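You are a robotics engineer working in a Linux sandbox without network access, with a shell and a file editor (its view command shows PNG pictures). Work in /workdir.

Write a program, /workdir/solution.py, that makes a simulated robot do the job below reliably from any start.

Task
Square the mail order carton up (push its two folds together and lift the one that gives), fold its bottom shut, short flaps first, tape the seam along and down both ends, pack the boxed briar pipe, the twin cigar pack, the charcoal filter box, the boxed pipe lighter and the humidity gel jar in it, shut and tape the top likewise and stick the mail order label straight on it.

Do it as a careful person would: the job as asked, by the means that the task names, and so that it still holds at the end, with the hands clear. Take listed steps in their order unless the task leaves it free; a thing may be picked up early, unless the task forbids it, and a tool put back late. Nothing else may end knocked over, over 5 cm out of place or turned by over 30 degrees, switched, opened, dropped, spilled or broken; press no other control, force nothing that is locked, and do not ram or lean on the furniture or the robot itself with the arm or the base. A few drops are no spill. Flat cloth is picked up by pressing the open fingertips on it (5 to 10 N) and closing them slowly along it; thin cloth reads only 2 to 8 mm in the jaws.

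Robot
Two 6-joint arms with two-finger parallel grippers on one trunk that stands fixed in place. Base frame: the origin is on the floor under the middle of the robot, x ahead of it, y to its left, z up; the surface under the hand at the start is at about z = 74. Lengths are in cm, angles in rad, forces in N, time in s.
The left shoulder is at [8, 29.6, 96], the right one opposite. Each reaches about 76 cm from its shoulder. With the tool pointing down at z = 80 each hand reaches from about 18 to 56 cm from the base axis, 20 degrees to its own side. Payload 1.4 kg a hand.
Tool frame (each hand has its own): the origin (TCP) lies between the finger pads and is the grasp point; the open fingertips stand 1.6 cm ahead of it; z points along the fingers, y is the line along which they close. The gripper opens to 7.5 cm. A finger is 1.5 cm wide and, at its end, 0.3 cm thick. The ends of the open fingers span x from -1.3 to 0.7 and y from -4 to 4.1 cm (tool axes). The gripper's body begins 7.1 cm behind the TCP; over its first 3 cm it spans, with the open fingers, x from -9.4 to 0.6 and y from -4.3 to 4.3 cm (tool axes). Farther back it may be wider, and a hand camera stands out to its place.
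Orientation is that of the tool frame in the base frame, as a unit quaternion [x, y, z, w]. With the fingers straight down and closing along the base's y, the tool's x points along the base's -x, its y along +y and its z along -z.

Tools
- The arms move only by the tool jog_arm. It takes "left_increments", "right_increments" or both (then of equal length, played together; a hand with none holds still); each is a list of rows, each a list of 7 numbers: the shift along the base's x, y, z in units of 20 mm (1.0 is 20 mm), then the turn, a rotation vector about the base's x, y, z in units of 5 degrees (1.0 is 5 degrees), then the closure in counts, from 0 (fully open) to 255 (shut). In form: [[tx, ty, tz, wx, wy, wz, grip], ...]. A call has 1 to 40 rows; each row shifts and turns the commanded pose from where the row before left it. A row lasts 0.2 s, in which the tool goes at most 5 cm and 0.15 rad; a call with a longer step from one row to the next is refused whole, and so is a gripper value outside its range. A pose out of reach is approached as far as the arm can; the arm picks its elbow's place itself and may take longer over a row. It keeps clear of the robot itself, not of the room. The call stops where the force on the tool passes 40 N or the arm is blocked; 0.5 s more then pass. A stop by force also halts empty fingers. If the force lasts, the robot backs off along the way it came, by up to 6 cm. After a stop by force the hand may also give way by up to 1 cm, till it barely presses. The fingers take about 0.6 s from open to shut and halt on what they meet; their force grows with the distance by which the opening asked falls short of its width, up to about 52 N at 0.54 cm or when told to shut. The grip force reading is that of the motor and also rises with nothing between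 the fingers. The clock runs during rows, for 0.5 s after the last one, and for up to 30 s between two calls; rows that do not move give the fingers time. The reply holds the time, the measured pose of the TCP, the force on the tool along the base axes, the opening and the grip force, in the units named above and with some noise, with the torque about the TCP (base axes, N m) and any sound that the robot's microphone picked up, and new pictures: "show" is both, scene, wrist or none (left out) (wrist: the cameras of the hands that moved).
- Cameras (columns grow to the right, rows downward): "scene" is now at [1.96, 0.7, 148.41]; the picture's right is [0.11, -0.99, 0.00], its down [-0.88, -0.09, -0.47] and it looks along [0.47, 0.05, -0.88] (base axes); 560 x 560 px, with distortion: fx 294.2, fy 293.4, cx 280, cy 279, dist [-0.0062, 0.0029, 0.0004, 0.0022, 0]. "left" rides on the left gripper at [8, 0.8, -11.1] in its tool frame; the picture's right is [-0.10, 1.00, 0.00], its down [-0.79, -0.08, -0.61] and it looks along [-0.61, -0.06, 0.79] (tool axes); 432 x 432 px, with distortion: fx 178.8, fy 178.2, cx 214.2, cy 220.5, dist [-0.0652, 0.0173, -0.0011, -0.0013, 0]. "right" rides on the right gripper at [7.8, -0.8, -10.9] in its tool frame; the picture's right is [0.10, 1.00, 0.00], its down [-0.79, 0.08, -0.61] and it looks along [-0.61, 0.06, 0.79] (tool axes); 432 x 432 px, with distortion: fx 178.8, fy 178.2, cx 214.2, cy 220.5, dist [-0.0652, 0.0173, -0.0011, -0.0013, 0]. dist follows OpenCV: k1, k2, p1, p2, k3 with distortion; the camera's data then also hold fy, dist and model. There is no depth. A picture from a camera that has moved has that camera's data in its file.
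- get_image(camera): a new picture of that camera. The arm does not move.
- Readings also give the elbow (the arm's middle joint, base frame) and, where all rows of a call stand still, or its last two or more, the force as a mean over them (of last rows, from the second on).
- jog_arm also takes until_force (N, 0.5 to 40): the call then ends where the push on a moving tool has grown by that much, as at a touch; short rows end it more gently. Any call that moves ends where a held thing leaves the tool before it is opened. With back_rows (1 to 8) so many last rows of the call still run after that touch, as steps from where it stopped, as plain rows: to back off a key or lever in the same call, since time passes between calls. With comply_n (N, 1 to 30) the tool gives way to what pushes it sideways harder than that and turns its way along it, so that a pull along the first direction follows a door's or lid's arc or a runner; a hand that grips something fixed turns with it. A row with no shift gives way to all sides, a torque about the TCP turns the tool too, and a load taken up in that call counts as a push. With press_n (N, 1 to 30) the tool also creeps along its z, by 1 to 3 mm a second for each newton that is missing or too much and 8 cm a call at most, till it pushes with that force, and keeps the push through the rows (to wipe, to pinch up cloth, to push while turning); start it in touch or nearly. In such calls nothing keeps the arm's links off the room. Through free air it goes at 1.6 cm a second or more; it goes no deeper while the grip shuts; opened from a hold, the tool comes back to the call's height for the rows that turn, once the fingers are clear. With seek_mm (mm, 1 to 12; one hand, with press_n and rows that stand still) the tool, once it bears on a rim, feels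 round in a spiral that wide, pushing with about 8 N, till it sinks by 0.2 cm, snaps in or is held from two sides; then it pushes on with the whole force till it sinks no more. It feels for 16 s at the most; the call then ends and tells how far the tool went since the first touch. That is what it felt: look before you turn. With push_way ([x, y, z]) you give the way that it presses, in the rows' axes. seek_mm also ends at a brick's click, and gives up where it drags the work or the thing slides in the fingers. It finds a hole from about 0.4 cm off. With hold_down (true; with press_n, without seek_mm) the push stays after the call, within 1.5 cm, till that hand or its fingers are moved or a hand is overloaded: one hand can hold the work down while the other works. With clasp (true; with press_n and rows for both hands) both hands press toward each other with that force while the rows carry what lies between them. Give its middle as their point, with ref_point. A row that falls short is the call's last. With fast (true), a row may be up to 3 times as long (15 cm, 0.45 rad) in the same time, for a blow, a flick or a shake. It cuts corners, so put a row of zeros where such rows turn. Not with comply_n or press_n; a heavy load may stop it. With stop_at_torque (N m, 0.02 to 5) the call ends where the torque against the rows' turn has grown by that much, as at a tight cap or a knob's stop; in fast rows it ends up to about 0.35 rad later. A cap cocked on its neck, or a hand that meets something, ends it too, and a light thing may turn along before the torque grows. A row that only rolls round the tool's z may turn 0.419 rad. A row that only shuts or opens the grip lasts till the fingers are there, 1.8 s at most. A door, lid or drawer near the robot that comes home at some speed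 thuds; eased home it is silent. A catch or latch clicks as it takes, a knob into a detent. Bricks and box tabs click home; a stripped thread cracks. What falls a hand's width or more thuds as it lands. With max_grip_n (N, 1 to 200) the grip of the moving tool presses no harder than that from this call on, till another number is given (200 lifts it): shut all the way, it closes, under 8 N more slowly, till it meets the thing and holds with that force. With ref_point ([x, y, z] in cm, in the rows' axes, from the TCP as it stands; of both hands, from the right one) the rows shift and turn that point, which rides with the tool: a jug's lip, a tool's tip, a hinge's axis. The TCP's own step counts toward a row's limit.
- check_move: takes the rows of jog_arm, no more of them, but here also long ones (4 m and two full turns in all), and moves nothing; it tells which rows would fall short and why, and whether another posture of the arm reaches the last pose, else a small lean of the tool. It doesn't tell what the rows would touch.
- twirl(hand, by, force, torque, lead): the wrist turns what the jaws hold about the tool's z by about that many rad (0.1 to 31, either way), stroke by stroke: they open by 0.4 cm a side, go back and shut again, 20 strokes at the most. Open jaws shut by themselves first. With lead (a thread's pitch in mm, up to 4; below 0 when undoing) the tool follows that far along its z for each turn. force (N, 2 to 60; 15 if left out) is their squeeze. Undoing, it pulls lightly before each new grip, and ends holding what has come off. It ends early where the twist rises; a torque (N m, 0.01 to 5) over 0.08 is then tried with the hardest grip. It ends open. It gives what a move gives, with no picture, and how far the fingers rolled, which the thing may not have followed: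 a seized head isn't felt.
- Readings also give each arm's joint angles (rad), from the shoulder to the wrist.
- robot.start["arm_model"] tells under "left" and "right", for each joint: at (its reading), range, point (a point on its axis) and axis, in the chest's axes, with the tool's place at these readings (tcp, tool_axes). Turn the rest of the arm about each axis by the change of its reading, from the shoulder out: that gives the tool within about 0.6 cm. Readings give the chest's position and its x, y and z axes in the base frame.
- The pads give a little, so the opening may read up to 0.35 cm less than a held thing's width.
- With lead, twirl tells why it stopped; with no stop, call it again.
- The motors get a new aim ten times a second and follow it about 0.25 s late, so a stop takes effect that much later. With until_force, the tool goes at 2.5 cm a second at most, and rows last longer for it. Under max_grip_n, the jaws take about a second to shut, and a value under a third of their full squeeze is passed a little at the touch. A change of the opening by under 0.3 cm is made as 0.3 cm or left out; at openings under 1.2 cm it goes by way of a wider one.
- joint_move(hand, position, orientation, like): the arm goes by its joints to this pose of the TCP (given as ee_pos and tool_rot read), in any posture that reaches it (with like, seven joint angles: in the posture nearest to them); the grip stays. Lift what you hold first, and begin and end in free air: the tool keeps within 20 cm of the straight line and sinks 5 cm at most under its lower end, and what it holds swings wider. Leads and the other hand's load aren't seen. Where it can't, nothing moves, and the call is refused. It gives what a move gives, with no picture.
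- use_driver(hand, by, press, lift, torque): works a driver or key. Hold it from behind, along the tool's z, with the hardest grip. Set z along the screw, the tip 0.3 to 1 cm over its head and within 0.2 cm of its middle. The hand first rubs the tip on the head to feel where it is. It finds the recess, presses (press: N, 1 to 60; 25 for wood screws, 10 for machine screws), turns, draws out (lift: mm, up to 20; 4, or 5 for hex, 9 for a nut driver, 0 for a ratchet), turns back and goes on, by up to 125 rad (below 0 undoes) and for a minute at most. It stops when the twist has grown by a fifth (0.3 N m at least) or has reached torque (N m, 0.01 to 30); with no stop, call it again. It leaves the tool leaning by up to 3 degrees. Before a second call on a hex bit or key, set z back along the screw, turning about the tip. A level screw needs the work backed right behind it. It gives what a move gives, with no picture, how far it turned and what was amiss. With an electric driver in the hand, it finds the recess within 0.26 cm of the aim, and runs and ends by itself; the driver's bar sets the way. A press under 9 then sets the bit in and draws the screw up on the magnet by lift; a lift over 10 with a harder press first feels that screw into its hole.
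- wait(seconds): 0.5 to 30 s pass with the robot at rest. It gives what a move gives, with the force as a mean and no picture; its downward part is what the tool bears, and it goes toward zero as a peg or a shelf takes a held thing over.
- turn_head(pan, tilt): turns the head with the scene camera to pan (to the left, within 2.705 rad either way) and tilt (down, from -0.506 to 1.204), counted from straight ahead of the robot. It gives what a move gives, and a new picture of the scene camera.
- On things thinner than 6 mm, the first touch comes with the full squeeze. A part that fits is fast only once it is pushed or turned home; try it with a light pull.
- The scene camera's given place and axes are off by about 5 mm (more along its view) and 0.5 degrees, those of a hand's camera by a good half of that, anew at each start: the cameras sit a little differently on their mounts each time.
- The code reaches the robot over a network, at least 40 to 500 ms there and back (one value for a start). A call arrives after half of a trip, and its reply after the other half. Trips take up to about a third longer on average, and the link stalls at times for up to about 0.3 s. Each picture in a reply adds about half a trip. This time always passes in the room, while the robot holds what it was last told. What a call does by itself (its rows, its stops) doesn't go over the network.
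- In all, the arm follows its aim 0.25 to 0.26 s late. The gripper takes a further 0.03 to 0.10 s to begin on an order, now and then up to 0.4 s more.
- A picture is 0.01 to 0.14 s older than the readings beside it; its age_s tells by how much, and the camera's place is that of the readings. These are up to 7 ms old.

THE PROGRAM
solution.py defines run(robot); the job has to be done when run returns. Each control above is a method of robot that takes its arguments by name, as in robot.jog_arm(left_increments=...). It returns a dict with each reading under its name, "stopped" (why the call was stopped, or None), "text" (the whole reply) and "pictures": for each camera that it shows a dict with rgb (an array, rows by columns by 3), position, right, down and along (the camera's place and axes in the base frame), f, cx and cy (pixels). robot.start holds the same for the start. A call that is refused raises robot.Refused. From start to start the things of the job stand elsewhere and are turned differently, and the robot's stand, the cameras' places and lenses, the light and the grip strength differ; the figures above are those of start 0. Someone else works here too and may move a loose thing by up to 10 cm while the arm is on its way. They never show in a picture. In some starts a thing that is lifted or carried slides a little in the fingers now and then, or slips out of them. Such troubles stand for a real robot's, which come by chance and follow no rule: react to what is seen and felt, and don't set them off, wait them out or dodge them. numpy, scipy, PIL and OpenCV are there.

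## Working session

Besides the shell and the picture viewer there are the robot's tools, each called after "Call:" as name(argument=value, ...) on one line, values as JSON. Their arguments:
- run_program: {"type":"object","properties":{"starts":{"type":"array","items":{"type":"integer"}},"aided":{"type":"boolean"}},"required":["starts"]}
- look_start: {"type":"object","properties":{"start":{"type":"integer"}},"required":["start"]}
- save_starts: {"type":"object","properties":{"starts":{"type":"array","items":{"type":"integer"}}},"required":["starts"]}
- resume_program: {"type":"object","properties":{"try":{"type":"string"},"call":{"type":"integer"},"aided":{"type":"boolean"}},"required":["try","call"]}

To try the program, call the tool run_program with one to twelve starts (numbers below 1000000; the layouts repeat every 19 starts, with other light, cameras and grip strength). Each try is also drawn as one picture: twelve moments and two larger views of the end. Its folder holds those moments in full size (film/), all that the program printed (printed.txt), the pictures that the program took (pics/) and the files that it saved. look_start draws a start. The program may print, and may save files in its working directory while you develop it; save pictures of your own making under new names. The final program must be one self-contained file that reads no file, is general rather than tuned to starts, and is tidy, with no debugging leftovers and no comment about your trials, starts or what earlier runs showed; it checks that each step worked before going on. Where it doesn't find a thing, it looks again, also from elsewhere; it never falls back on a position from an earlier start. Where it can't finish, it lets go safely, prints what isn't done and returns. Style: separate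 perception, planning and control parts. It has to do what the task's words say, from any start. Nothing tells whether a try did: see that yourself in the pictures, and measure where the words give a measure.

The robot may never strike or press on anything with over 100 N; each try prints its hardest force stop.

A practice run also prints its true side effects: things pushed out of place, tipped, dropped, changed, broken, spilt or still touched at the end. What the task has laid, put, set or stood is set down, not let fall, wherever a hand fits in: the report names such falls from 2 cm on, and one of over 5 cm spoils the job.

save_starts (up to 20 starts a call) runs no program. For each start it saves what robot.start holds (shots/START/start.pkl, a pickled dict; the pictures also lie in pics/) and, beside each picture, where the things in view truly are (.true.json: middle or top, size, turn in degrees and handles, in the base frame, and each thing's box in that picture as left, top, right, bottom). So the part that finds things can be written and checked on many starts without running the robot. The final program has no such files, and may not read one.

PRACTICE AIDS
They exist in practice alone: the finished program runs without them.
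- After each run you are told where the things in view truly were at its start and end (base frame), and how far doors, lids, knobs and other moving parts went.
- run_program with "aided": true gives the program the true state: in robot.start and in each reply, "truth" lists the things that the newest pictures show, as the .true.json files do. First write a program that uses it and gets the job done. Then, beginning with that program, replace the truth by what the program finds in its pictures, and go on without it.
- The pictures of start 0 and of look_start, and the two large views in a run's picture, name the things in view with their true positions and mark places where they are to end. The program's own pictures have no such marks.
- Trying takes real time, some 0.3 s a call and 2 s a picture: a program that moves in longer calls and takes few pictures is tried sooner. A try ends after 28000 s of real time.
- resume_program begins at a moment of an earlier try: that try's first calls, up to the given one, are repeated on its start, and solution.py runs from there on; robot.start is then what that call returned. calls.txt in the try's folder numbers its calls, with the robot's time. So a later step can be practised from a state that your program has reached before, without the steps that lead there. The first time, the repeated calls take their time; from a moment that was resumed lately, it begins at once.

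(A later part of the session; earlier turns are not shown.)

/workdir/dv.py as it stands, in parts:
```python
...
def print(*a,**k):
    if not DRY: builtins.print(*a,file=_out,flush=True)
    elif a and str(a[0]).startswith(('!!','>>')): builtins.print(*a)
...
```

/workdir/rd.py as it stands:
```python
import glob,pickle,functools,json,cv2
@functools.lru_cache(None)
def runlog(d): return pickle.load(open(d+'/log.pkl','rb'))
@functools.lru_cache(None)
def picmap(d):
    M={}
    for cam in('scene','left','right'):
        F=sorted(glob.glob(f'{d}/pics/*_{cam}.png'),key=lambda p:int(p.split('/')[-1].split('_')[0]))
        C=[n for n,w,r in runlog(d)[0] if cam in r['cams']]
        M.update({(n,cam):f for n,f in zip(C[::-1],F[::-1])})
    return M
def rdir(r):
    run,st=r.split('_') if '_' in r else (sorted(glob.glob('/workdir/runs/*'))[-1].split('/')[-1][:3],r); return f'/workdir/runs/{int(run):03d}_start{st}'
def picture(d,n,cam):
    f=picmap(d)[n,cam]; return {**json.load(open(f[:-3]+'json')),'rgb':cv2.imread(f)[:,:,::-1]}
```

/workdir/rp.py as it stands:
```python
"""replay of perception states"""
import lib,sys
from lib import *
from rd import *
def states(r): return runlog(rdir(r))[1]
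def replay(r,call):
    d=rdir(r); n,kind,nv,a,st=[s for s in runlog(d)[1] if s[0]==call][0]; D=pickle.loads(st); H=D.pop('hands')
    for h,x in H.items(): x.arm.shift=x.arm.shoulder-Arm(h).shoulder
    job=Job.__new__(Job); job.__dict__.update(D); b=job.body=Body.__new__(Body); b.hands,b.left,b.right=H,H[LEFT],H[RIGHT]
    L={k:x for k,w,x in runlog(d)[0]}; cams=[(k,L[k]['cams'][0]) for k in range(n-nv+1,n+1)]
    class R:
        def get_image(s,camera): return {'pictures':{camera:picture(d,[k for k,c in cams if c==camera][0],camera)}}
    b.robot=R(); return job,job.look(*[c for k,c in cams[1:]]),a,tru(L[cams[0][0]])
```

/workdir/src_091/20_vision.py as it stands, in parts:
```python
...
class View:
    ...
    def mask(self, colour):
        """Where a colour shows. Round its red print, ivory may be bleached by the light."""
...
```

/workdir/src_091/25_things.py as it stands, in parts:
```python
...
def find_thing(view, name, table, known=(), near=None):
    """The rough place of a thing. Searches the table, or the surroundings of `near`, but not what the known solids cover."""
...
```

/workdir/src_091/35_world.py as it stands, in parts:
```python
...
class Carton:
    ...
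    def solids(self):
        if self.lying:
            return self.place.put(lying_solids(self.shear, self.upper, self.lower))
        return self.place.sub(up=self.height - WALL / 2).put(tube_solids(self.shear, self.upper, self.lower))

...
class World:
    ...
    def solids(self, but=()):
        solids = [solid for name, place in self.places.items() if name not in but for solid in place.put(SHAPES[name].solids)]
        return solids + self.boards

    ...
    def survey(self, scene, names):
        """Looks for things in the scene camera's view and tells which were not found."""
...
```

```bash
cd /workdir && cat src/80_job.py
```

```text
# ======================================================================================
# The job
# ======================================================================================

class Job(Worker):
    def __init__(self, robot):
        super().__init__(robot)
        self.layout = self.gun_rest = self.label_style = None
        self.used = set()

    def steps(self):
        """The job's parts, each with the steps that it takes."""
        step = functools.partial
        folds = self.fold_left_flap, self.fold_right_flap, self.fold_near_flap, self.fold_far_flap
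        return {"look round": [self.get_ready], "make room": [self.lay_out, *[self.make_room] * 2],
                "square the carton up": [self.bring_to_opening, self.square_up],
                "fold the bottom shut": [step(fold, BOTTOM) for fold in (self.stand_up, *folds)],
                "tape the bottom": [step(self.tape, BOTTOM)],
                "turn the carton over": [self.lay_down, step(self.stand_up, TOP)],
                **{f"pack the {name}": [step(self.pack, name)] for name in SLOTS},
                "fold the top shut": [step(fold, TOP) for fold in folds], "tape the top": [step(self.tape, TOP)],
                "stick the label on": [self.peel_label, self.stick_label], "put the tape gun back": [self.return_gun]}

    def attempt(self, step):
        """Tries a step up to five times; after trouble it lets go and looks what is where."""
        self.doubts.clear()
        for tries_left in reversed(range(5)):
            self.chosen.clear()
            try:
                return step()
            except Trouble as trouble:
                print(f"Trouble: {trouble}.")
                self.doubts.update(self.chosen.values())
                self.let_go()
                if not tries_left:
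                    raise
                self.take_stock()

    def take_stock(self):
        carton = self.world.carton
        if carton:
            if min(carton.upper[1::2]) > 40 and carton.upper[0] < 60:
                self.guesses.append(carton.but(upper=(AJAR[0], *carton.upper[1:])))
            self.find_carton(loose=1 if carton.shear > 80 else 10)
        for name in [name for name in SHAPES if name not in {LEAFLET, *self.world.places, *self.used}]:
            if name in GOODS and self.world.carton and self.lies_inside(name):
                self.used.add(name)
            else:
                self.find(name)

    def lies_inside(self, name):
        return any(shows_inside(view, name, self.world.carton) for view in self.look_from_above(self.rim()))

    def note(self, **changes):
        self.world.carton = self.world.carton.but(**changes)

    def lay_out(self):
        self.layout, self.gun_rest = Layout(self.world, self.arms), self.world.places[GUN]

    def make_room(self):
        for name in sorted(GOODS, key=lambda name: norm(self.world.places[name].at() - self.arms[LEFT].shoulder)):
            if not (self.layout.is_aside(name) and self.layout.is_handy(name)):
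                self.stage(name)

    def stage(self, name):
        """Brings a good into the left hand's reach, and then to a better spot."""
        for _ in range(4):
            if self.layout.is_in_reach(name):
                break
            plan = self.layout.plan_handover(name)
            if plan:
                self.shift(name, *plan)
                self.park(*SIDE)
                break
            self.draw_nearer(name)
        plan = self.layout.plan_staging(name)
        if plan:
            self.shift(name, *plan)
            self.park(*SIDE)
            self.find(name)

    def draw_nearer(self, name):
        gesture, toward = self.layout.plan_rake(name)
        way, = self.approach(name, lambda: replace(self.world.places[name], yaw=toward.yaw), gesture)
        self.body.move(**{gesture.hand: way["enter"]}, speed=6)
        self.body.settle(gesture.hand)
        self.body.move(**{gesture.hand: way["draw"] + way["leave"]}, speed=5)
        self.park(*SIDE)
        self.find(name)

    def bring_to_opening(self):
        place = self.layout.opening
        if not self.world.places[FLAT].is_near(place, 2.5, 6):
            self.drag_to(FLAT, lambda: self.world.places[FLAT], place)
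            self.world.places[FLAT] = place
            self.park(*SIDE)
            self.find(FLAT)
            expect(self.world.places[FLAT].is_near(place, 2.5, 6), "the flat carton is not in its place")

    def finger_span(self):
        return norm(self.body.left.pose().point - self.body.right.pose().point)

    def square_up(self):
        if self.world.carton and self.world.carton.shear < 8:
            self.world.places[FLAT], self.world.carton = self.world.carton.place, None
        if self.world.carton:
            left, right = self.approach(CARTON, lambda: self.world.carton.place, *(
                push_fold(hand, round(self.world.carton.shear)).only("enter", "land", "open") for hand in SIDE))
            self.body.move(left["enter"] + left["land"], right["enter"] + right["land"], speed=5)
        else:
            self.bring_to_opening()
            left, right = self.crack_folds()
            self.world.carton = Carton(left.place, lying=True, shear=20)
            self.used.add(FLAT)
        self.guesses = [self.world.carton.but(shear=OPENED_SHEAR)]
        self.body.move(left["crack"][-1:] + left["open"], right["crack"][-1:] + right["open"], speed=7, hold=10)
        self.body.move(left["leave"], right["leave"], speed=6)
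        self.note(shear=OPENED_SHEAR)
        self.guesses = [self.world.carton.but(shear=20)]
        self.find_carton(loose=15)
        expect(self.world.carton.shear > 38, "the carton has not opened")

    def crack_folds(self):
        """Pushes the folds together, harder each time, until the right one gives and rises."""
        left, right = self.approach(FLAT, lambda: self.world.places[FLAT], *(
            push_fold(hand).only("enter", "land", "brace", "open") for hand in SIDE))
        self.body.move(left["enter"], right["enter"], speed=5)
        self.body.settle(*SIDE)
        self.body.move(left["land"], right["land"], speed=5)
        del self.world.places[FLAT]
        for push_left, push_right, hold in zip(left["push"], right["push"], itertools.count(4, 6)):
            self.expect_folds_held()
            self.body.move(left["brace"] + [push_left], right["brace"] + [push_right], hold=hold)
            self.expect_folds_held()
            self.body.move(left["crack"], right["crack"], speed=6, hold=2)
            if self.finger_span() < LENGTH + WIDTH - 1.7:
                return left, right
        self.body.move(left["land"][::-1], right["land"][::-1], speed=5)
        raise Trouble("the folds did not give")

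    def expect_folds_held(self):
        expect(self.finger_span() > LENGTH + WIDTH - 3, "the fingers have slid over the folds")

    def stand_up(self, end):
        """Swings the lying carton up by a flap."""
        carton, target, hand = self.world.carton, self.layout.setting[end], self.body.right
        if not carton.lying:
            return
        start, = self.approach(CARTON, lambda: flap_lift(self.world.carton)[1], self.layout.lift_to_setting(carton, end))
        self.body.move(right=start["enter"], speed=6)
        self.body.move(right=start["hook"], speed=4, hold=3)
        self.body.move(right=start["raise"], speed=6, hold=3)
        expect(0.1 < hand.width < 1, "the flap is not in the fingers")
        parts = np.linspace(0, 1, len(start["swing"]))
        ways = [start.at(start.place.toward(target.sub(flap_lift(carton)[2]), part)) for part in parts]
        middle = carton.under(target).place
        hand.cargo = Cargo.of([], ways[-1]["set"][-1], CARTON_WEIGHT, middle.at(up=carton.height - WALL / 2))
        self.guesses = [carton.but(place=middle, lying=lying) for lying in (False, True)]
        self.body.move(right=[way["swing"][k] for k, way in enumerate(ways)], speed=8)
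        hand.cargo = Cargo()
        self.body.move(right=ways[-1]["set"], speed=5)
        for _ in range(3):
            leaning = hand.miss @ target.axes[0]
            if abs(leaning) > 0.35:
                self.body.move(right=hand.aim.moved(2.5 * leaning * target.axes[0]), speed=5)
                middle = middle.sub(2.5 * leaning)
        self.note(place=middle, lying=False)
        self.guesses, self.pinched[RIGHT] = [], hold_far_flap().way(start.style, self.rim())
        self.release(RIGHT)
        self.find_carton(loose=8 if end == BOTTOM else 1)

    def glide(self, hand, place):
        """Draws the carton to another place by the flap that a hand holds."""
        way = self.pinched[hand]
        rim = replace(place, z=way.place.z)
        aims = way.gliding("rest", rim)
        self.body.move(**{hand: [aim.but(force=2.5 * Z) for aim in aims] + aims[-1:]}, speed=6)
        self.world.carton, self.pinched[hand] = self.world.carton.under(place), way.at(rim)

    def push_against_hold(self, hand, aims, **options):
        """Moves a hand, while the other one, which holds the carton, takes up its push."""
        holder = self.other(hand)
        self.body.move(**{hand: aims, holder.name: [holder.aim.but(force=holder.aim.force * Z - aim.force * (0.8, 0.8, 0))
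                                                    for aim in aims]}, **options)

    def push_flap(self, gesture):
        """Goes on as the flap gives, and pushes harder where it rubs."""
        hand, holder = self.body.hands[gesture.hand], self.other(gesture.hand)
        way, = self.approach(CARTON, self.rim, gesture)
        self.body.move(**{hand.name: way["enter"]}, speed=7)
        for aim in way["fold"]:
            for more in (0, 3, 6):
                self.push_against_hold(hand.name, [aim.but(force=aim.force + more * unit(aim.force))], speed=5)
                lag = (holder.miss * (1, 1, 0) - hand.miss) @ unit(aim.force)
                if lag < 1.2:
                    break
            if lag > 3:
                break
        self.push_against_hold(hand.name, way["leave"] if lag < 3 else way["leave"][-1:])
        expect(lag < 2, "a flap did not fold")

    def move_open_carton(self, place, leeway=5):
        if place and not self.world.carton.place.is_near(place, leeway, 4 * leeway):
            self.pinch(self.layout.hold_for_gliding(place))
            self.guesses = [self.world.carton]
            self.glide(RIGHT, place)
            self.release(RIGHT)
            self.find_carton()

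    def fold_left_flap(self, end):
        """The first flap also holds the walls square."""
        place = self.layout.folding[end]
        self.move_open_carton(self.layout.plan_squaring(end), leeway=0)
        self.pinch(self.layout.hold_for_gliding(place, upright=True))
        self.guesses = [self.world.carton]
        self.push_flap(fold_short_flap(LEFT, DEEPEST_FOLD[end], min(self.world.carton.shear, 90)))
        self.note(shear=88, upper=(0, 0, 0, SPRING_BACK * DEEPEST_FOLD[end]))
        self.glide(RIGHT, place)
        expect(self.see_carton(), "the carton is not square")

    def hold_near_flap(self):
        return self.pinch(pinch_near_flap(max(round(self.world.carton.upper[0]), 0)))

    def fold_right_flap(self, end):
        self.hold_near_flap()
        self.release(RIGHT)
        self.push_flap(fold_short_flap(RIGHT, DEEPEST_FOLD[end]))
        self.note(upper=(0, SPRING_BACK * DEEPEST_FOLD[end]) * 2)

    def fold_near_flap(self, end):
        """The right hand holds the short flaps down until the near flap lies over them."""
        pinch = self.hold_near_flap()
        bridge, = self.approach(CARTON, self.rim, bridge_short_flaps())
        self.body.move(right=bridge["enter"] + bridge["press"], speed=5)
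        self.body.move(pinch["half"], speed=5)
        folded = norm(self.body.left.miss) < 2.5
        self.body.move(right=bridge["leave"], speed=8)
        expect(folded, f"the near {end} flap did not fold")
        self.body.move(pinch["fold"], speed=5)
        self.note(upper=(50, 86, 0, 86))

    def fold_far_flap(self, end):
        self.body.move(self.hold_near_flap()["fold"][-1], speed=5)
        self.push_flap(draw_far_flap())
        self.note(upper=AJAR)
        self.park(RIGHT)
        self.bring_to_taping(end)
        expect(min(self.world.carton.upper) > 25, "the long flaps are not folded")

    def bring_to_taping(self, end):
        carton, place = self.world.carton, self.layout.taping[end].sub(*PRESSING_OFFSET[end])
        if LEFT in self.pinched or carton.upper[0] < 60 and not carton.place.is_near(place, 3.5, 7):
            self.body.move(self.hold_near_flap()["rest"], speed=5)
            self.glide(LEFT, place)
            self.release(LEFT)
            self.find_carton()
        elif carton.upper[0] >= 60 and not carton.place.is_near(self.layout.taping[end], 3.5, 7):
            self.slide(self.layout.taping[end])

    def slide(self, place):
        """Takes the shut carton to another place."""
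        self.drag_to(CARTON, self.rim, self.world.carton.but(place=place).rim)
        self.guesses = [self.world.carton]
        self.note(place=place)
        self.find_carton()

    def fetch_gun(self):
        self.find(GUN)
        if self.rate(take_gun(True), self.world.places[GUN], GUN).min() > 0.6:
            plan = self.layout.plan_gun_turn()
            if plan:
                self.shift(GUN, *plan)
        self.pick(GUN, take_gun(True))

    def seam(self):
        """The rim's frame, shifted by as much as the gun's head lies beside its usual place in the hand."""
        grip, head = gun_grip(), self.body.right.cargo.boxes[-1].mean(0)
        return self.rim().sub((grip.tcp + grip.axes @ head - ROLLER)[2])

    def hold_shut(self):
        press, = self.approach(CARTON, self.rim, beside_tape_gun(press_long_flaps(), self.arms, self.rim()))
        self.body.move(press["enter"], speed=6)
        for aim in press["press"]:
            self.body.move(aim, speed=3)
            if self.body.left.miss[2] > 1.2:
                self.body.move([aim.moved(slide * press.place.axes[1]) for slide in (2.5, -2.5, 0)], speed=4)
        expect(abs(self.body.left.miss[2]) < 1.5, "the long flaps are not held shut")
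        self.note(upper=CLOSED)
        return press

    def roll_tape(self, way, *parts):
        """Runs the gun on. Tape has to be heard coming off the roll."""
        rips = self.body.heard.count("rip")
        for part in parts:
            self.body.move(right=way[part], speed=4)
        expect(self.body.heard.count("rip") > rips, "the tape does not stick")

    def is_tape_cut(self):
        return "rip" not in self.body.heard.split("snap")[-1]

    def cut_tape(self, way):
        """Tilts the blade into the tape; again and farther in if the carton has given way."""
        for inward in (0, 1, 2):
            self.body.move(right=way.at(way.place.sub(left=-inward))["cut"], speed=4)
            if self.is_tape_cut():
                break
        self.body.move(right=way["leave"], speed=4)

    def set_down(self, hand, spot=None):
        """Tape that still ties the gun to the carton is first torn over the carton's edge."""
        if not self.is_tape_cut():
            with contextlib.suppress(Trouble):
                way, = self.approach(CARTON, self.rim, run_tape().only("enter"))
                self.body.move(right=way["enter"] + way["enter"][:1], speed=4)
            self.body.heard = ""
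        super().set_down(hand, spot)

    def mount_edge(self, way):
        """Sets the roller on the top just past the wall, which it has felt; farther in if it slides off."""
        wall = way.place.sub(left=max(self.body.right.miss @ way.place.axes[1] - 0.4, 0))
        for inward in (0, 1.5, 3):
            self.body.move(right=way.at(wall)["first edge"] + way.at(wall.sub(left=inward))["landing"], speed=4)
            if self.body.right.miss[2] > -1.4:
                break

    def tape(self, end):
        self.bring_to_taping(end)
        self.fetch_gun()
        press = self.hold_shut()
        way, = self.approach(CARTON, self.seam, run_tape().only("enter"))
        self.roll_tape(way, "enter", "first wall")
        self.body.heard = self.body.heard[self.body.heard.rfind("rip"):]
        self.mount_edge(way)
        self.roll_tape(way, "first half")
        self.body.move(press["leave"])
        steady, = self.approach(CARTON, self.rim, beside_tape_gun(steady_carton(), self.arms, self.rim()))
        way = way.at(self.seam().sub(SEAM_DRIFT[end]))
        self.roll_tape(way, "second half")
        self.body.move(steady["press"], speed=5)
        self.body.move(right=way["second edge"], speed=4)
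        rips = self.body.heard.count("rip")
        self.body.move(right=way["second wall"], speed=4)
        self.cut_tape(way)
        in_one_piece = self.body.heard.split("snap")[0].count("rip") > rips and self.is_tape_cut()
        self.body.move(steady["leave"])
        self.park(LEFT)
        self.set_down(RIGHT)
        self.find_carton()
        expect(in_one_piece and min(self.world.carton.upper) > 75 and shows_tape(*self.look(), self.rim()),
               f"the {end} is not taped from end to end")

    def lay_down(self):
        """Lets the carton swing onto its side."""
        if self.world.carton.lying:
            return
        place = self.layout.lying
        left, right = self.approach(CARTON, lambda: self.world.carton.place, *(
            tongs(hand).only("enter", costs=tongs(hand).only("lower").rate(self.arms[hand], place)) for hand in SIDE))
        self.body.move(left["enter"] + left["lift"], right["enter"] + right["lift"], speed=6)
        left, right = left.at(place), right.at(place)
        self.guesses, self.world.carton = [self.world.carton], Carton(place, lying=True, lower=CLOSED)
        self.body.move(left["lower"], right["lower"], speed=6)
        self.body.move(left["leave"], right["leave"], speed=6)
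        self.find_carton()
        expect(self.world.carton.lying, "the carton does not lie on its side")

    def pack(self, name):
        if name in self.used:
            return
        if not self.layout.is_in_reach(name):
            self.move_open_carton(self.layout.folding[TOP])
        if not self.layout.is_handy(name):
            self.stage(name)
        self.move_open_carton(self.layout.setting[TOP])
        gesture, turns = packing_grasp(name, self.arms[LEFT], self.world.carton)
        style = self.pick(name, gesture)
        way, = self.approach(CARTON, lambda: self.world.carton.place.sub(*SLOTS[name]).sub(yaw=turns[style]),
                             gesture.in_style(style).only("carry"))
        self.put(LEFT, way["set"])
        expect(any(shows_inside(view, name, self.world.carton) for view in self.look(LEFT)), f"the {name} is not seen in the carton")
        self.used.add(name)
        self.find_carton()

    def label_spot(self):
        return self.rim().sub(*LABEL_SPOT)

    def label_supply(self):
        return self.world.places[FEEDER].sub(up=FEEDER_HEIGHT)

    def peel_label(self):
        if self.label_style is not None and not shows_label(*self.look(), self.label_supply()):
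            return
        self.find(FEEDER)
        peeling = carry_label().only("enter", "peel")
        place = self.layout.plan_labelling(peeling.rate(self.arms[RIGHT], self.label_supply(), self.world.obstacles((FEEDER,))))
        if place:
            self.slide(place)
        way, = self.approach(FEEDER, self.label_supply, peeling.only(costs=self.rate(carry_label().only("lay", "rub"), self.label_spot())))
        self.body.move(right=way["enter"], speed=5)
        self.body.settle(RIGHT)
        self.body.grip(RIGHT)
        self.label_style = way.style
        self.body.move(right=way["peel"], speed=4)
        expect(not shows_label(self.look(RIGHT)[1], way.place), "the label is still on the feeder")

    def stick_label(self):
        """Lays the label down, unless it lies on the carton already, and rubs it on."""
        gesture = carry_label().in_style(self.label_style)
        if fit_label(*self.look(), self.label_spot()):
            way, = self.approach(CARTON, self.label_spot, gesture.only("touch"))
            self.body.move(right=way["touch"], speed=3)
        else:
            way, = self.approach(CARTON, self.label_spot, gesture.only("lay"))
            self.body.move(right=way["lay"], speed=4)
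            self.body.settle(RIGHT)
            for aim in way["pin"]:
                self.body.move(right=aim, speed=3, hold=1)
        self.body.move(right=way["rub"] + way["leave"], speed=5)
        self.find_carton()
        label = fit_label(*self.look(), self.label_spot())
        expect(label and label.is_near(self.label_spot(), 4, 10), "the label is not straight on the carton")

    def return_gun(self):
        self.find(GUN)
        if not self.world.places[GUN].is_near(self.gun_rest, 3, 20):
            self.shift(GUN, take_gun(False).only(costs=self.rate(take_gun(False), self.gun_rest, GUN)), self.gun_rest)
        self.park(*SIDE)


def run(robot):
    job = Job(robot)
    parts = job.steps()
    for done, steps in enumerate(parts.values()):
        try:
            for step in steps:
                job.attempt(step)
        except (Trouble, robot.Refused) as trouble:
            print(f"Stopped: {trouble}. Not done: {'; '.join(list(parts)[done:])}.")
            return
    print("The carton is packed, taped and labelled.")
```

```bash
cd /workdir && cat src/70_skills.py; ./lg.sh 227 0 30 091; python3 m.py - 1.0 3 091_227:0-12
```

```text
# ======================================================================================
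# Skills: looking, travelling and carrying
# ======================================================================================

CARTON = "carton"
HOME = {LEFT: np.array([-0.3, -0.61, 1.93, 0.89, 1.38, -0.14]), RIGHT: np.array([-0.96, -0.61, 1.93, 0.89, 1.38, -0.14])}
GAZES = [(-0.15, 1.0, {}), (-0.8, 1.1, {RIGHT: (1.5, 0.8, -0.8)}), (0.3, 0.95, {LEFT: (-0.66, 0, 0)})]
CALIBRATION_POSTURES = np.array([[-0.08, 0.28, 1.31, 1.38, 1.25, 1.16], [0.21, -0.26, 2.37, 0.56, 1.78, 0.77],
                                 [0.62, -0.07, 1.6, 1.4, 1.98, 0.37], [0.62, -0.26, 2.16, 1.09, 1.83, -1.2]])
GOODS_GRIP, GOODS_WEIGHT, CARTON_WEIGHT, HANDLE_WIDTH = 14, 0.6, 1.1, 2.2


def holds(hand, name):
    """Whether the opening fits the thing. A box may have tumbled onto its side."""
    return np.abs(hand.width - (HANDLE_WIDTH if name == GUN else SHAPES[name].size[1:])).min() < 0.9


class Worker:
    def __init__(self, robot):
        self.body, self.world = Body(robot), World()
        self.carried, self.pinched, self.guesses = {}, {}, []
        self.chosen, self.doubts = {}, collections.Counter()

    @property
    def arms(self):
        return {name: hand.arm for name, hand in self.body.hands.items()}

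    def other(self, hand):
        return self.body.right if hand == LEFT else self.body.left

    def sight(self, hand):
        return Sight(hand, self.body.picture(hand), self.body.hands[hand].readings)

    def look(self, *hands):
        """Views of the scene camera and of the given hands' cameras."""
        errors = self.world.errors
        return [corrected(self.body.picture("scene"), errors["scene"])] + [self.sight(hand).corrected(errors[hand]) for hand in hands]

    def look_from_above(self, place):
        self.travel(LEFT, look_down().way(self.choose(look_down(), place), place)["enter"][0])
        views = self.look(LEFT)
        self.park(LEFT)
        return views

    def find(self, *names):
        """Searches with the hands parked; for what is missing, again with head and arms turned, and behind the carton."""
        missing = self.world.survey(*self.look(), names)
        if not missing:
            return
        parked = [hand for hand in SIDE if self.is_parked(hand)]
        for pan, tilt, turns in GAZES[1:] + GAZES[:1]:
            self.body.turn_head(pan, tilt)
            if parked:
                self.body.swing({hand: [HOME[hand] + np.r_[turns.get(hand, ZERO), ZERO]] for hand in parked})
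            missing = missing and self.world.survey(*self.look(), missing)
        for left in (10, -6):
            if missing and self.world.carton and LEFT in parked:
                behind = replace(self.rim(), yaw=0).sub(15, left)
                missing = self.world.survey(self.look_from_above(behind)[1], missing)
        expect(not set(missing) - {LEAFLET}, "not found: " + ", ".join(missing))

    def get_ready(self):
        self.body.swing({hand: [HOME[hand]] for hand in SIDE})
        self.body.turn_head(*GAZES[0][:2])
        self.find(*SHAPES)
        scene, before, sights = self.body.picture("scene"), dict(self.world.places), []
        for posture in CALIBRATION_POSTURES:
            self.body.swing({hand: [posture] for hand in SIDE})
            sights += [self.sight(hand) for hand in SIDE]
        self.body.swing({hand: [HOME[hand]] for hand in SIDE})
        self.find(*SHAPES)
        marks = {name: before[name] for name in (FLAT, PIPE, FILTERS, LIGHTER, JAR)
                 if norm(before[name].at() - self.world.places[name].at()) < 0.6}
        errors = calibrate(scene, sights, marks) if FLAT in marks else None
        expect(errors, "the cameras could not be calibrated")
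        self.world.errors, self.world.table = errors, None
        for name, hand in self.body.hands.items():
            hand.recalibrate(calibrated_arm(name, errors[name]))
        self.find(*SHAPES)

    def see_carton(self, loose=1.0):
        """Looks with the scene camera and, failing that, with the hands' cameras too."""
        held = [box for hand in self.body.hands.values() for box in hand.held_boxes()]
        guesses, self.guesses = self.guesses, []
        return any(self.world.follow_carton([view.without(held, 4) for view in self.look(*hands)], loose, guesses)
                   for hands in ((), SIDE))

    def find_carton(self, loose=1.0):
        """Parks the hands and looks. Flaps that were shut may have sprung open."""
        self.park(*SIDE)
        self.guesses += [self.world.carton.but(upper=AJAR)] * int(self.world.carton.upper[0] > 60)
        expect(self.see_carton(loose), "the carton is not as it was left")

    def go(self, name, goal, opening=None):
        hand = self.body.hands[name]
        route = plan_route(hand.arm, hand.wanted, goal, max(hand.width, opening or 0), hand.cargo.balls,
                           self.world.obstacles(carton=True), self.other(name).balls())
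        if route is None:
            raise Trouble(f"the {name} arm finds no free way")
        self.body.swing({name: route}, opening, 0.6 if hand.cargo.weight else 1.0)

    def travel(self, hand, aim):
        self.go(hand, self.arms[hand].reach(aim), aim.opening)

    def is_parked(self, hand):
        return np.allclose(self.body.hands[hand].wanted, HOME[hand], atol=0.15)

    def park(self, *hands):
        for hand in hands:
            if not self.is_parked(hand):
                self.go(hand, HOME[hand])
            self.body.regain(hand)

    def rate(self, gesture, place, thing=CARTON):
        handled = self.world.boards if thing == CARTON else self.world.places[thing].put(SHAPES[thing].bounds) * (thing == FEEDER)
        return gesture.rate(self.arms[gesture.hand], place, self.world.obstacles((thing,), thing != CARTON),
                            handled, self.other(gesture.hand).balls())

    def choose(self, gesture, place, thing=CARTON):
        """The best style. One that has just led into trouble counts as worse."""
        costs = self.rate(gesture, place, thing)
        if costs.min() > HOPELESS:
            raise Trouble(f"the {gesture.hand} hand cannot get at the {thing}")
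        choices = [(gesture.hand, gesture.name, thing, style) for style in range(len(costs))]
        style = (costs + [0.3 * self.doubts[choice] for choice in choices]).argmin()
        self.chosen[gesture.hand] = choices[style]
        return style

    def approach(self, thing, where, *gestures):
        """Takes the hands to the start of the gestures, looks again, and follows a thing that has been moved.

        where() gives the gestures' frame. Gives the gestures' ways.
        """
        hands = [gesture.hand for gesture in gestures]
        for _ in range(3):
            place, styles = where(), []
            for gesture in gestures:
                styles.append(self.choose(gesture, place, thing))
                self.travel(gesture.hand, gesture.way(styles[-1], place)[gesture.rated[0]][0])
            if thing == CARTON:
                self.see_carton()
            elif not self.world.confirm(self.look(*hands), thing):
                self.park(*hands)
                self.find(thing)
                continue
            if where().is_near(place, 2.5, 10):
                return [gesture.way(style, where()) for gesture, style in zip(gestures, styles)]
        raise Trouble(f"the {thing} is not where it was seen")

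    def pick(self, name, gesture):
        """Lifts a good or the gun, and gives the style in which it is held."""
        hand = self.body.hands[gesture.hand]
        way, = self.approach(name, lambda: self.world.places[name], gesture)
        above, grip = way["enter"]
        self.body.move(**{hand.name: [above, grip]}, speed=7)
        self.body.settle(hand.name)
        expect(hand.miss[2] < 1.7, f"the fingers have landed on the {name}")
        self.body.grip(hand.name, force=HARDEST_GRIP if name == GUN else GOODS_GRIP)
        place = self.world.places.pop(name)
        expect(holds(hand, name), f"the {name} is not in the fingers")
        weight, centre = (GUN_WEIGHT, GUN_CENTRE) if name == GUN else (GOODS_WEIGHT, ZERO)
        hand.cargo = Cargo.of(place.put(SHAPES[name].bounds), hand.pose(), weight, place.at(*centre))
        self.carried[hand.name] = name, way
        self.body.move(**{hand.name: above.but(opening=SHUT)}, speed=7)
        expect(holds(hand, name), f"the {name} has left the fingers")
        return way.style

    def put(self, hand, aims):
        """Lowers what a hand carries through the aims until it bears on its rest, and lets go."""
        (name, _), hand, rest = self.carried[hand], self.body.hands[hand], aims[-1]
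        expect(holds(hand, name), f"the {name} has left the fingers")
        down = [aim.but(opening=SHUT) for aim in (*aims[:-1], rest.moved(Z))]
        self.body.move(**{hand.name: down}, speed=7)
        self.body.settle(hand.name)
        self.body.move(**{hand.name: rest.but(opening=SHUT, force=-2 * Z)}, speed=3)
        hand.cargo = Cargo()
        del self.carried[hand.name]
        self.body.move(**{hand.name: rest.but(opening=SHUT, force=-Z)}, hold=2)
        self.body.grip(hand.name, rest.opening)
        self.body.move(**{hand.name: aims[::-1]}, speed=7)

    def set_down(self, hand, spot=None):
        """Sets what a hand carries on a spot, or back where it was."""
        name, way = self.carried[hand]
        way = way.at(spot or way.place)
        self.travel(hand, way["enter"][0].but(opening=SHUT))
        self.put(hand, way["enter"])
        self.world.places[name] = way.place

    def shift(self, name, gesture, spot):
        self.pick(name, gesture)
        self.set_down(gesture.hand, spot)

    def drag_to(self, thing, where, place):
        """The hands go on by as much as friction has held them back."""
        ways = self.approach(thing, where, *side_by_side(*(drag(hand, thing == FLAT) for hand in SIDE), self.arms, (where(), place)))
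        self.body.move(*(way["enter"] + way.gliding("press", place) for way in ways), speed=5)
        self.body.move(*([hand.aim.moved(-hand.miss * (1, 1, 0)), hand.aim] + way.at(place)["enter"][::-1]
                         for hand, way in zip(self.body.hands.values(), ways)), speed=5)

    def rim(self):
        return self.world.carton.rim

    def pinch(self, gesture):
        """Takes hold of a flap of the standing carton, unless the hand has it already. Gives the gesture's way."""
        if gesture.hand not in self.pinched:
            way, = self.approach(CARTON, self.rim, gesture)
            self.body.move(**{gesture.hand: way["enter"]}, speed=6)
            expect(0.1 < self.body.grip(gesture.hand) < 1, "the flap is not in the fingers")
            self.pinched[gesture.hand] = way
        return self.pinched[gesture.hand]

    def release(self, hand):
        if hand in self.pinched:
            leave = self.pinched.pop(hand)["leave"]
            self.body.grip(hand, leave[0].opening)
            self.body.move(**{hand: leave}, speed=7)

    def let_go(self):
        """Eases all pushes, backs the hands off, puts back what they carry and parks them."""
        hands = self.body.hands
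        self.carried = {name: load for name, load in self.carried.items() if holds(hands[name], load[0])}
        empty = [name for name in hands if name not in self.carried and not self.is_parked(name)]
        for name in empty:
            hands[name].cargo = Cargo()
        moves = [self.body.relax]
        for move, names in ((self.back_off, set(empty) - set(self.pinched)), (self.release, SIDE), (self.park, empty),
                            (self.set_down, self.carried), (self.park, SIDE)):
            moves += [functools.partial(move, name) for name in sorted(names)]
        for move in moves:
            with contextlib.suppress(Trouble):
                move()

    def back_off(self, name):
        def room(aim):
            centres, radii = hand.arm.balls(hand.arm.reach(aim), hand.width)
            return min((gaps(centres, self.world.obstacles()) - radii).min(), 1.0)

        hand = self.body.hands[name]
        if hand.width > 0.1:
            self.body.grip(name, min(hand.width + 2.5, WIDE))
        ways_out = [hand.aim.backed(back).moved(up * Z) for back, up in ((5, 0), (3, 4), (0, 5))]
        self.body.move(**{name: max(ways_out, key=room)}, speed=5)

## 227
0 ===== 0 look round
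3 SURVEY missing ['label feeder']
5 attempt31/find54 R(-0.1,0.1,0.1) 
6 SURVEY missing ['label feeder']
8 attempt31/find54 L(-0.1,-0.2,0.2) R(0.1,0.0,0.5) 
9 SURVEY missing ['label feeder']
11 attempt31/find54 L(0.0,-0.3,-0.0) 
12 SURVEY missing ['label feeder']
12 PRINT Trouble: not found: label feeder.
13 attempt35/let_go232 
14 SURVEY missing ['label feeder']
16 take_stock50/find54 L(0.0,0.1,-0.2) R(-0.0,0.1,-0.1) 
17 SURVEY missing ['label feeder']
19 take_stock50/find54 L(-0.1,0.1,0.0) R(-0.0,-0.1,0.3) 
20 SURVEY missing ['label feeder']
22 take_stock50/find54 L(0.0,0.1,0.0) 
23 SURVEY missing ['label feeder']
23 END TROUBLE not found: label feeder
24 
(1680, 1680, 3)
```

View /workdir/v/a.png

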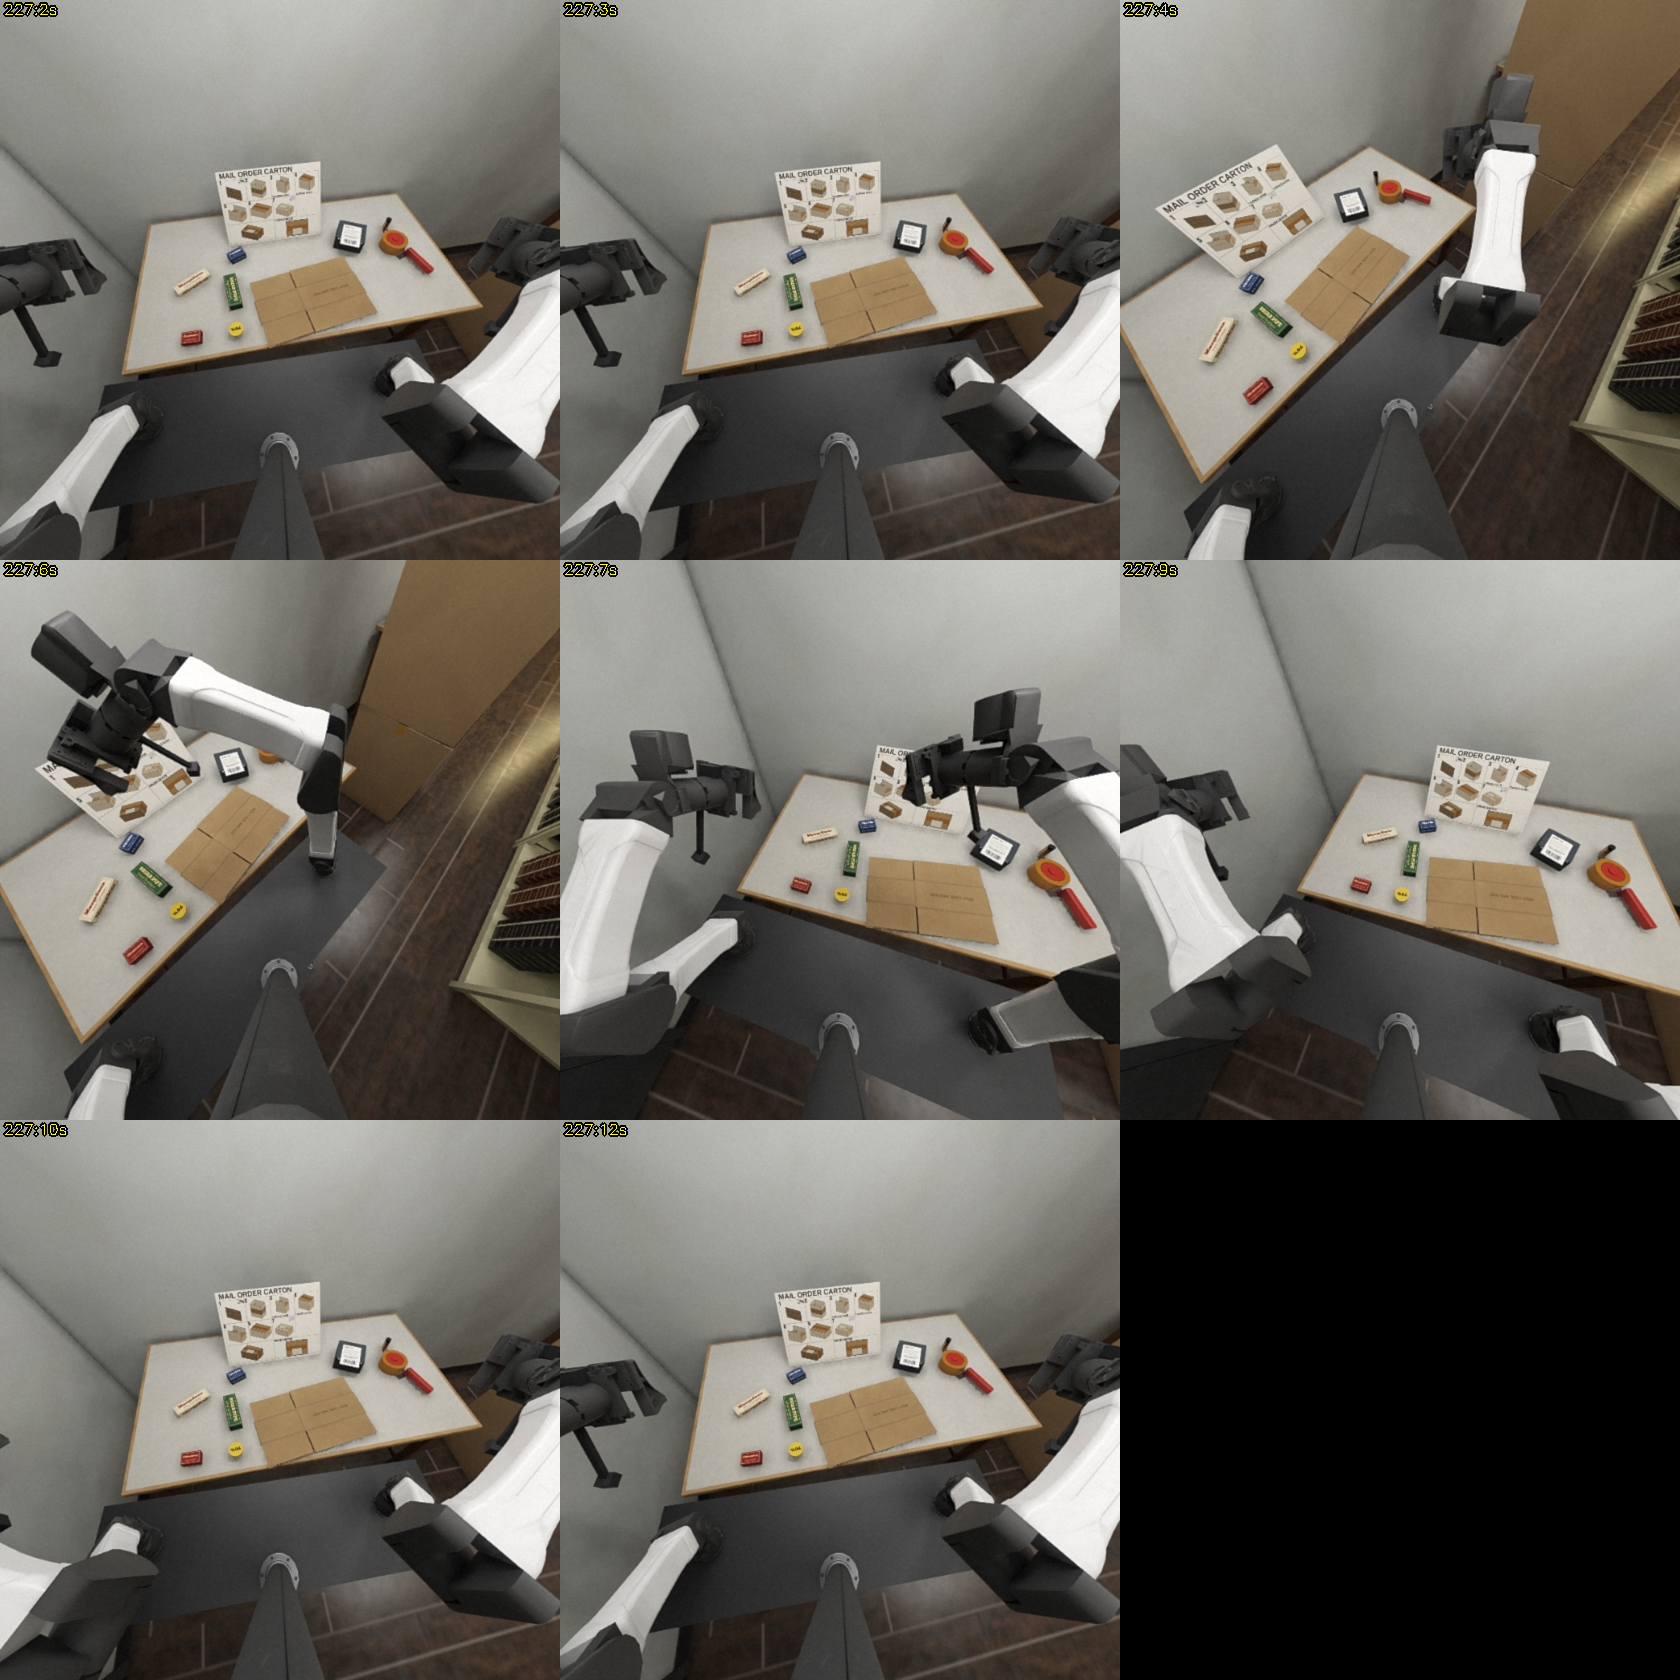

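```bash
cd /workdir && export OMP_NUM_THREADS=1 && cat > t.py <<'E'
from rp import *
for call in (3,6,9,12):
    job,views,a,T=replay('091_227',call)
    w=job.world; v=views[0]
    if call==3: print(a, {k:v for k,v in T.items()} if isinstance(T,dict) else T)
    w.survey(v,[FLAT,GUN])
    print('table',w.table)
    p=find_thing(v,FEEDER,w.table,w.solids(but=(FEEDER,)))
    print(call,p, p and w.fit([v],FEEDER,p))
    if call==3:
        im=np.hstack([np.clip(v.rgb*220,0,255), np.dstack([v.mask('dark')*255]*3)])[:, :, ::-1].astype(np.uint8)
        a=im[180:300,300:420]; b=im[180:300,860:980]
        cv2.imwrite('v/a.png',cv2.resize(np.hstack([a,b]),None,fx=4,fy=4,interpolation=cv2.INTER_NEAREST))
E
python3 t.py 2>&1 | cut -c1-900
```

```text
(['flat carton', 'tape gun', 'label feeder', 'pipe box', 'gel jar', 'filter box', 'lighter box', 'leaflet', 'cigar pack'],) {'carton': {'name': 'mail order carton', 'centre': [38.4, -10.3, 74.2], 'size': [25.0, 10.1, 0.4], 'yaw': -80.0, 'tilt': 0, 'foot_top_z': [74.0, 74.3]}, 'boxed briar pipe': {'name': 'boxed briar pipe', 'centre': [45.8, 10.4, 75.9], 'size': [14.0, 4.8, 3.8], 'yaw': -172.0, 'tilt': 0, 'foot_top_z': [74.0, 77.8]}, 'inside': {'name': 'mail order carton inside', 'top': [34.0, -11.1, 82.8], 'size': [23.8, 15.8], 'yaw': -80.0}, 'twin cigar pack': {'name': 'twin cigar pack', 'centre': [52.7, 26.2, 75.3], 'size': [14.0, 4.4, 2.6], 'yaw': -56.0, 'tilt': 0, 'foot_top_z': [74.0, 76.6]}, 'charcoal filter box': {'name': 'charcoal filter box', 'centre': [63.5, 8.4, 75.7], 'size': [7.0, 4.5, 3.5], 'yaw': -64.0, 'tilt': 0, 'foot_top_z': [74.0, 77.5]}, 'boxed pipe lighter': {'name': 
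table Place(x=np.float64(59.10718207147743), y=np.float64(-15.789811511296737), yaw=np.float64(2.2385863470546483), z=74.0)
3 Place(x=np.float64(76.90451610210067), y=np.float64(40.948666626580916), yaw=np.float64(2.2385863470546483), z=np.float64(74.0)) None
table Place(x=np.float64(59.10718207147743), y=np.float64(-15.789811511296737), yaw=np.float64(2.2385863470546483), z=74.0)
6 Place(x=np.float64(23.866842205107794), y=np.float64(40.876919875847506), yaw=np.float64(84.73858634705465), z=np.float64(74.0)) None
table Place(x=np.float64(59.10718207147743), y=np.float64(-15.789811511296737), yaw=np.float64(2.2385863470546483), z=74.0)
9 Place(x=np.float64(82.16137607777449), y=np.float64(-67.92908786530856), yaw=np.float64(-72.76141365294535), z=np.float64(74.0)) None
table Place(x=np.float64(59.10718207147743), y=np.float64(-15.789811511296737), yaw=np.float64(2.2385863470546483), z=74.0)
12 Place(x=np.float64(76.90451610210067), y=np.float64(40.948666626580916), yaw=np.float64(2.2385863470546483), z=np.float64(74.0)) None
```

View /workdir/v/a.png

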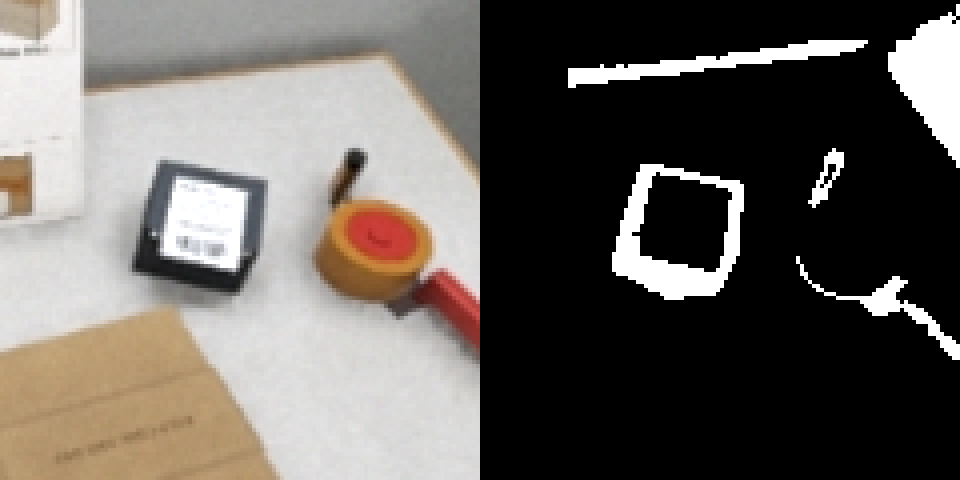

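```bash
cd /workdir && cat tsurv.py; cat ed.py; cat rd.py | head -50; ls runs | wc -l; du -sh runs
```

```text
"""first survey on all saved scenes"""
from tfind import *
from multiprocessing import Pool
def one(k):
    d=D[k]; L=pickle.load(open(f'runs/05{5+(k>9)}_start{k}/log.pkl','rb'))[2]
    V=View(d['pic']); campose(V,scene(d['T']),[.5,.5,.7,.5,.5,.5]); V=V.without([PLATE],3)
    for h in SIDE: c,r=Arm(h).balls(jq(L,h),7.5); V=V.without_balls(c,r+1.5)
    w=World(); m=w.survey(V,SHAPES); P=truthplaces(d['T'])
    return f'{k} {m} '+' '.join(f'{n[:3]}{e:.1f}' for n in w.places if n in P and n!=LEAFLET for e in [norm(w.places[n].at()-P[n].at())] if e>.35)
with Pool(2) as P: print(' | '.join(P.map(one,list(D))))
import glob
def sub(f,a,b):
    f=glob.glob(f'/workdir/src/{f}*')[0] if f[0].isdigit() else f
    s=open(f).read(); assert s.count(a)==1,(f,a,s.count(a)); open(f,'w').write(s.replace(a,b))
def between(f,a,b,new):
    """replaces from the start of a up to (not including) b"""
    f=glob.glob(f'/workdir/src/{f}*')[0] if f[0].isdigit() else f
    s=open(f).read(); assert s.count(a)==1,(f,a,s.count(a)); i=s.index(a); j=s.index(b,i+1) if b else len(s); open(f,'w').write(s[:i]+new+s[j:])
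import glob,pickle,functools,json,cv2
@functools.lru_cache(None)
def runlog(d): return pickle.load(open(d+'/log.pkl','rb'))
@functools.lru_cache(None)
def picmap(d):
    M={}
    for cam in('scene','left','right'):
        F=sorted(glob.glob(f'{d}/pics/*_{cam}.png'),key=lambda p:int(p.split('/')[-1].split('_')[0]))
        C=[n for n,w,r in runlog(d)[0] if cam in r['cams']]
        M.update({(n,cam):f for n,f in zip(C[::-1],F[::-1])})
    return M
def rdir(r):
    run,st=r.split('_') if '_' in r else (sorted(glob.glob('/workdir/runs/*'))[-1].split('/')[-1][:3],r); return f'/workdir/runs/{int(run):03d}_start{st}'
def picture(d,n,cam):
    f=picmap(d)[n,cam]; return {**json.load(open(f[:-3]+'json')),'rgb':cv2.imread(f)[:,:,::-1]}
214
6.9G	runs
```

```bash
cd /workdir && export OMP_NUM_THREADS=1 && cat tshot.py; grep -n "def truthplaces" -A22 *.py | head -40; ls runs | cut -d_ -f1 | uniq -c | tail -32 | tr '\n' ' '
```

```text
"""survey on the saved start pictures"""
import sys,os
from lib import *
from multiprocessing import Pool
WP=pickle.load(open('worlds.pkl','rb'))
def shot(k):
    s=pickle.load(open(f'shots/{k}/start.pkl','rb'))
    b=Body(type('R',(),{'start':s,'get_image':staticmethod(lambda camera:s)})); return b.picture('scene'),{n:Place(*p) for n,p in WP[k%19][1].items()},s
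def one(k):
    V,P,_=shot(k); w=World(); m=w.survey(V,SHAPES); o=[]
    if w.table is None: return f'{k} NOTABLE'
    off=np.median([w.places[n].at()-P[n].at() for n in w.places if n in P],0)
    if not w.table.is_near(Place(*WP[k%19][0]),5,3): o.append('TABLE')
    for n in P:
        vis=V.visible(V.project(np.vstack(P[n].put(SHAPES[n].solids)))).mean()
        if n in m and vis>.8: o.append('-'+n[:3])
        if n not in m:
            e=norm(w.places[n].at()-P[n].at()-off); a=abs(wrap(w.places[n].yaw-P[n].yaw,180))*(n!=JAR)
            if e>(1.2 if n in GOODS else 2.5 if n!=LEAFLET else 4) or a>8: o.append(f'{n[:3]}{e:.1f}/{a:.0f}'+'h'*int(vis<.8))
    return f'{k} '+' '.join(o) if o else ''
KS=sorted(int(k) for k in os.listdir('shots'))
if __name__=='__main__':
    with Pool(2) as P: print(' | '.join(filter(None,P.map(one,eval(sys.argv[1]) if sys.argv[1:] else KS))))
tfind.py:2:def truthplaces(T):
tfind.py-3-    a,b=np.array(T['back wall']['pivot']),np.array(T['left wall']['centre']); yaw=heading(a-b)+90; c=a+29.49*rot_z(yaw)@Y
tfind.py-4-    P={n:Place(*T[m]['centre'][:2],T[m]['yaw']) for n,m in NAMES.items()}; P[FLAT]=Place(c[0],c[1],yaw)
tfind.py-5-    for n,m,o in((GUN,'red tape gun',0),(FEEDER,'label',90),(LEAFLET,'leaflet',90)):
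tfind.py-6-        if m in T: P[n]=Place(*T[m]['centre'][:2],T[m]['yaw']+o)
tfind.py-7-    return P
tfind.py-8-if __name__=='__main__':
tfind.py-9-  print(list(SHAPES))
tfind.py-10-  for k,d in D.items():
tfind.py-11-    L=pickle.load(open(f'runs/05{5+(k>9)}_start{k}/log.pkl','rb'))[2]; t0=time.time()
tfind.py-12-    V=View(d['pic']); campose(V,scene(d['T']),[.5,.5,.7,.5,.5,.5]); V.hidden=V.silhouette([PLATE],3)
tfind.py-13-    for h in SIDE: c,r=Arm(h).balls(jq(L,h),7.5); V.hide_balls(c,r+1.5)
tfind.py-14-    tb=find_table(V); known=[]; P=truthplaces(d['T']); out=f'{lib.DBG[1]:.2f}'
tfind.py-15-    for n in SHAPES:
tfind.py-16-        p=find_thing(V,n,tb,known)
tfind.py-17-        out+=f' |{lib.DBG[0]*9.9:.0f}{lib.DBG[1]*9.4:.0f}'
tfind.py-18-        if p is None: out+=' ---NONE--'; continue
tfind.py-19-        known+=p.put(SHAPES[n].solids)
tfind.py-20-        out+=f'{norm(p.at()-P[n].at()):4.1f} {wrap(p.yaw-P[n].yaw,SHAPES[n].period):5.1f}' if n in P else f'({tb.local(p.at())[0]:3.0f} {p.yaw-tb.yaw:4.0f})'
tfind.py-21-    print(f'{k:2d}',out,round(time.time()-t0,1))
      9 056       4 057       4 058       4 059       6 060       6 061       6 062       1 063       1 064       1 065      10 066      10 067      10 068       2 069       1 070       1 071      12 072       1 073       1 074       1 075       1 076      12 077       1 082       1 083       1 084       1 085      12 086      12 087       5 088       1 089       1 090      12 091 
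```

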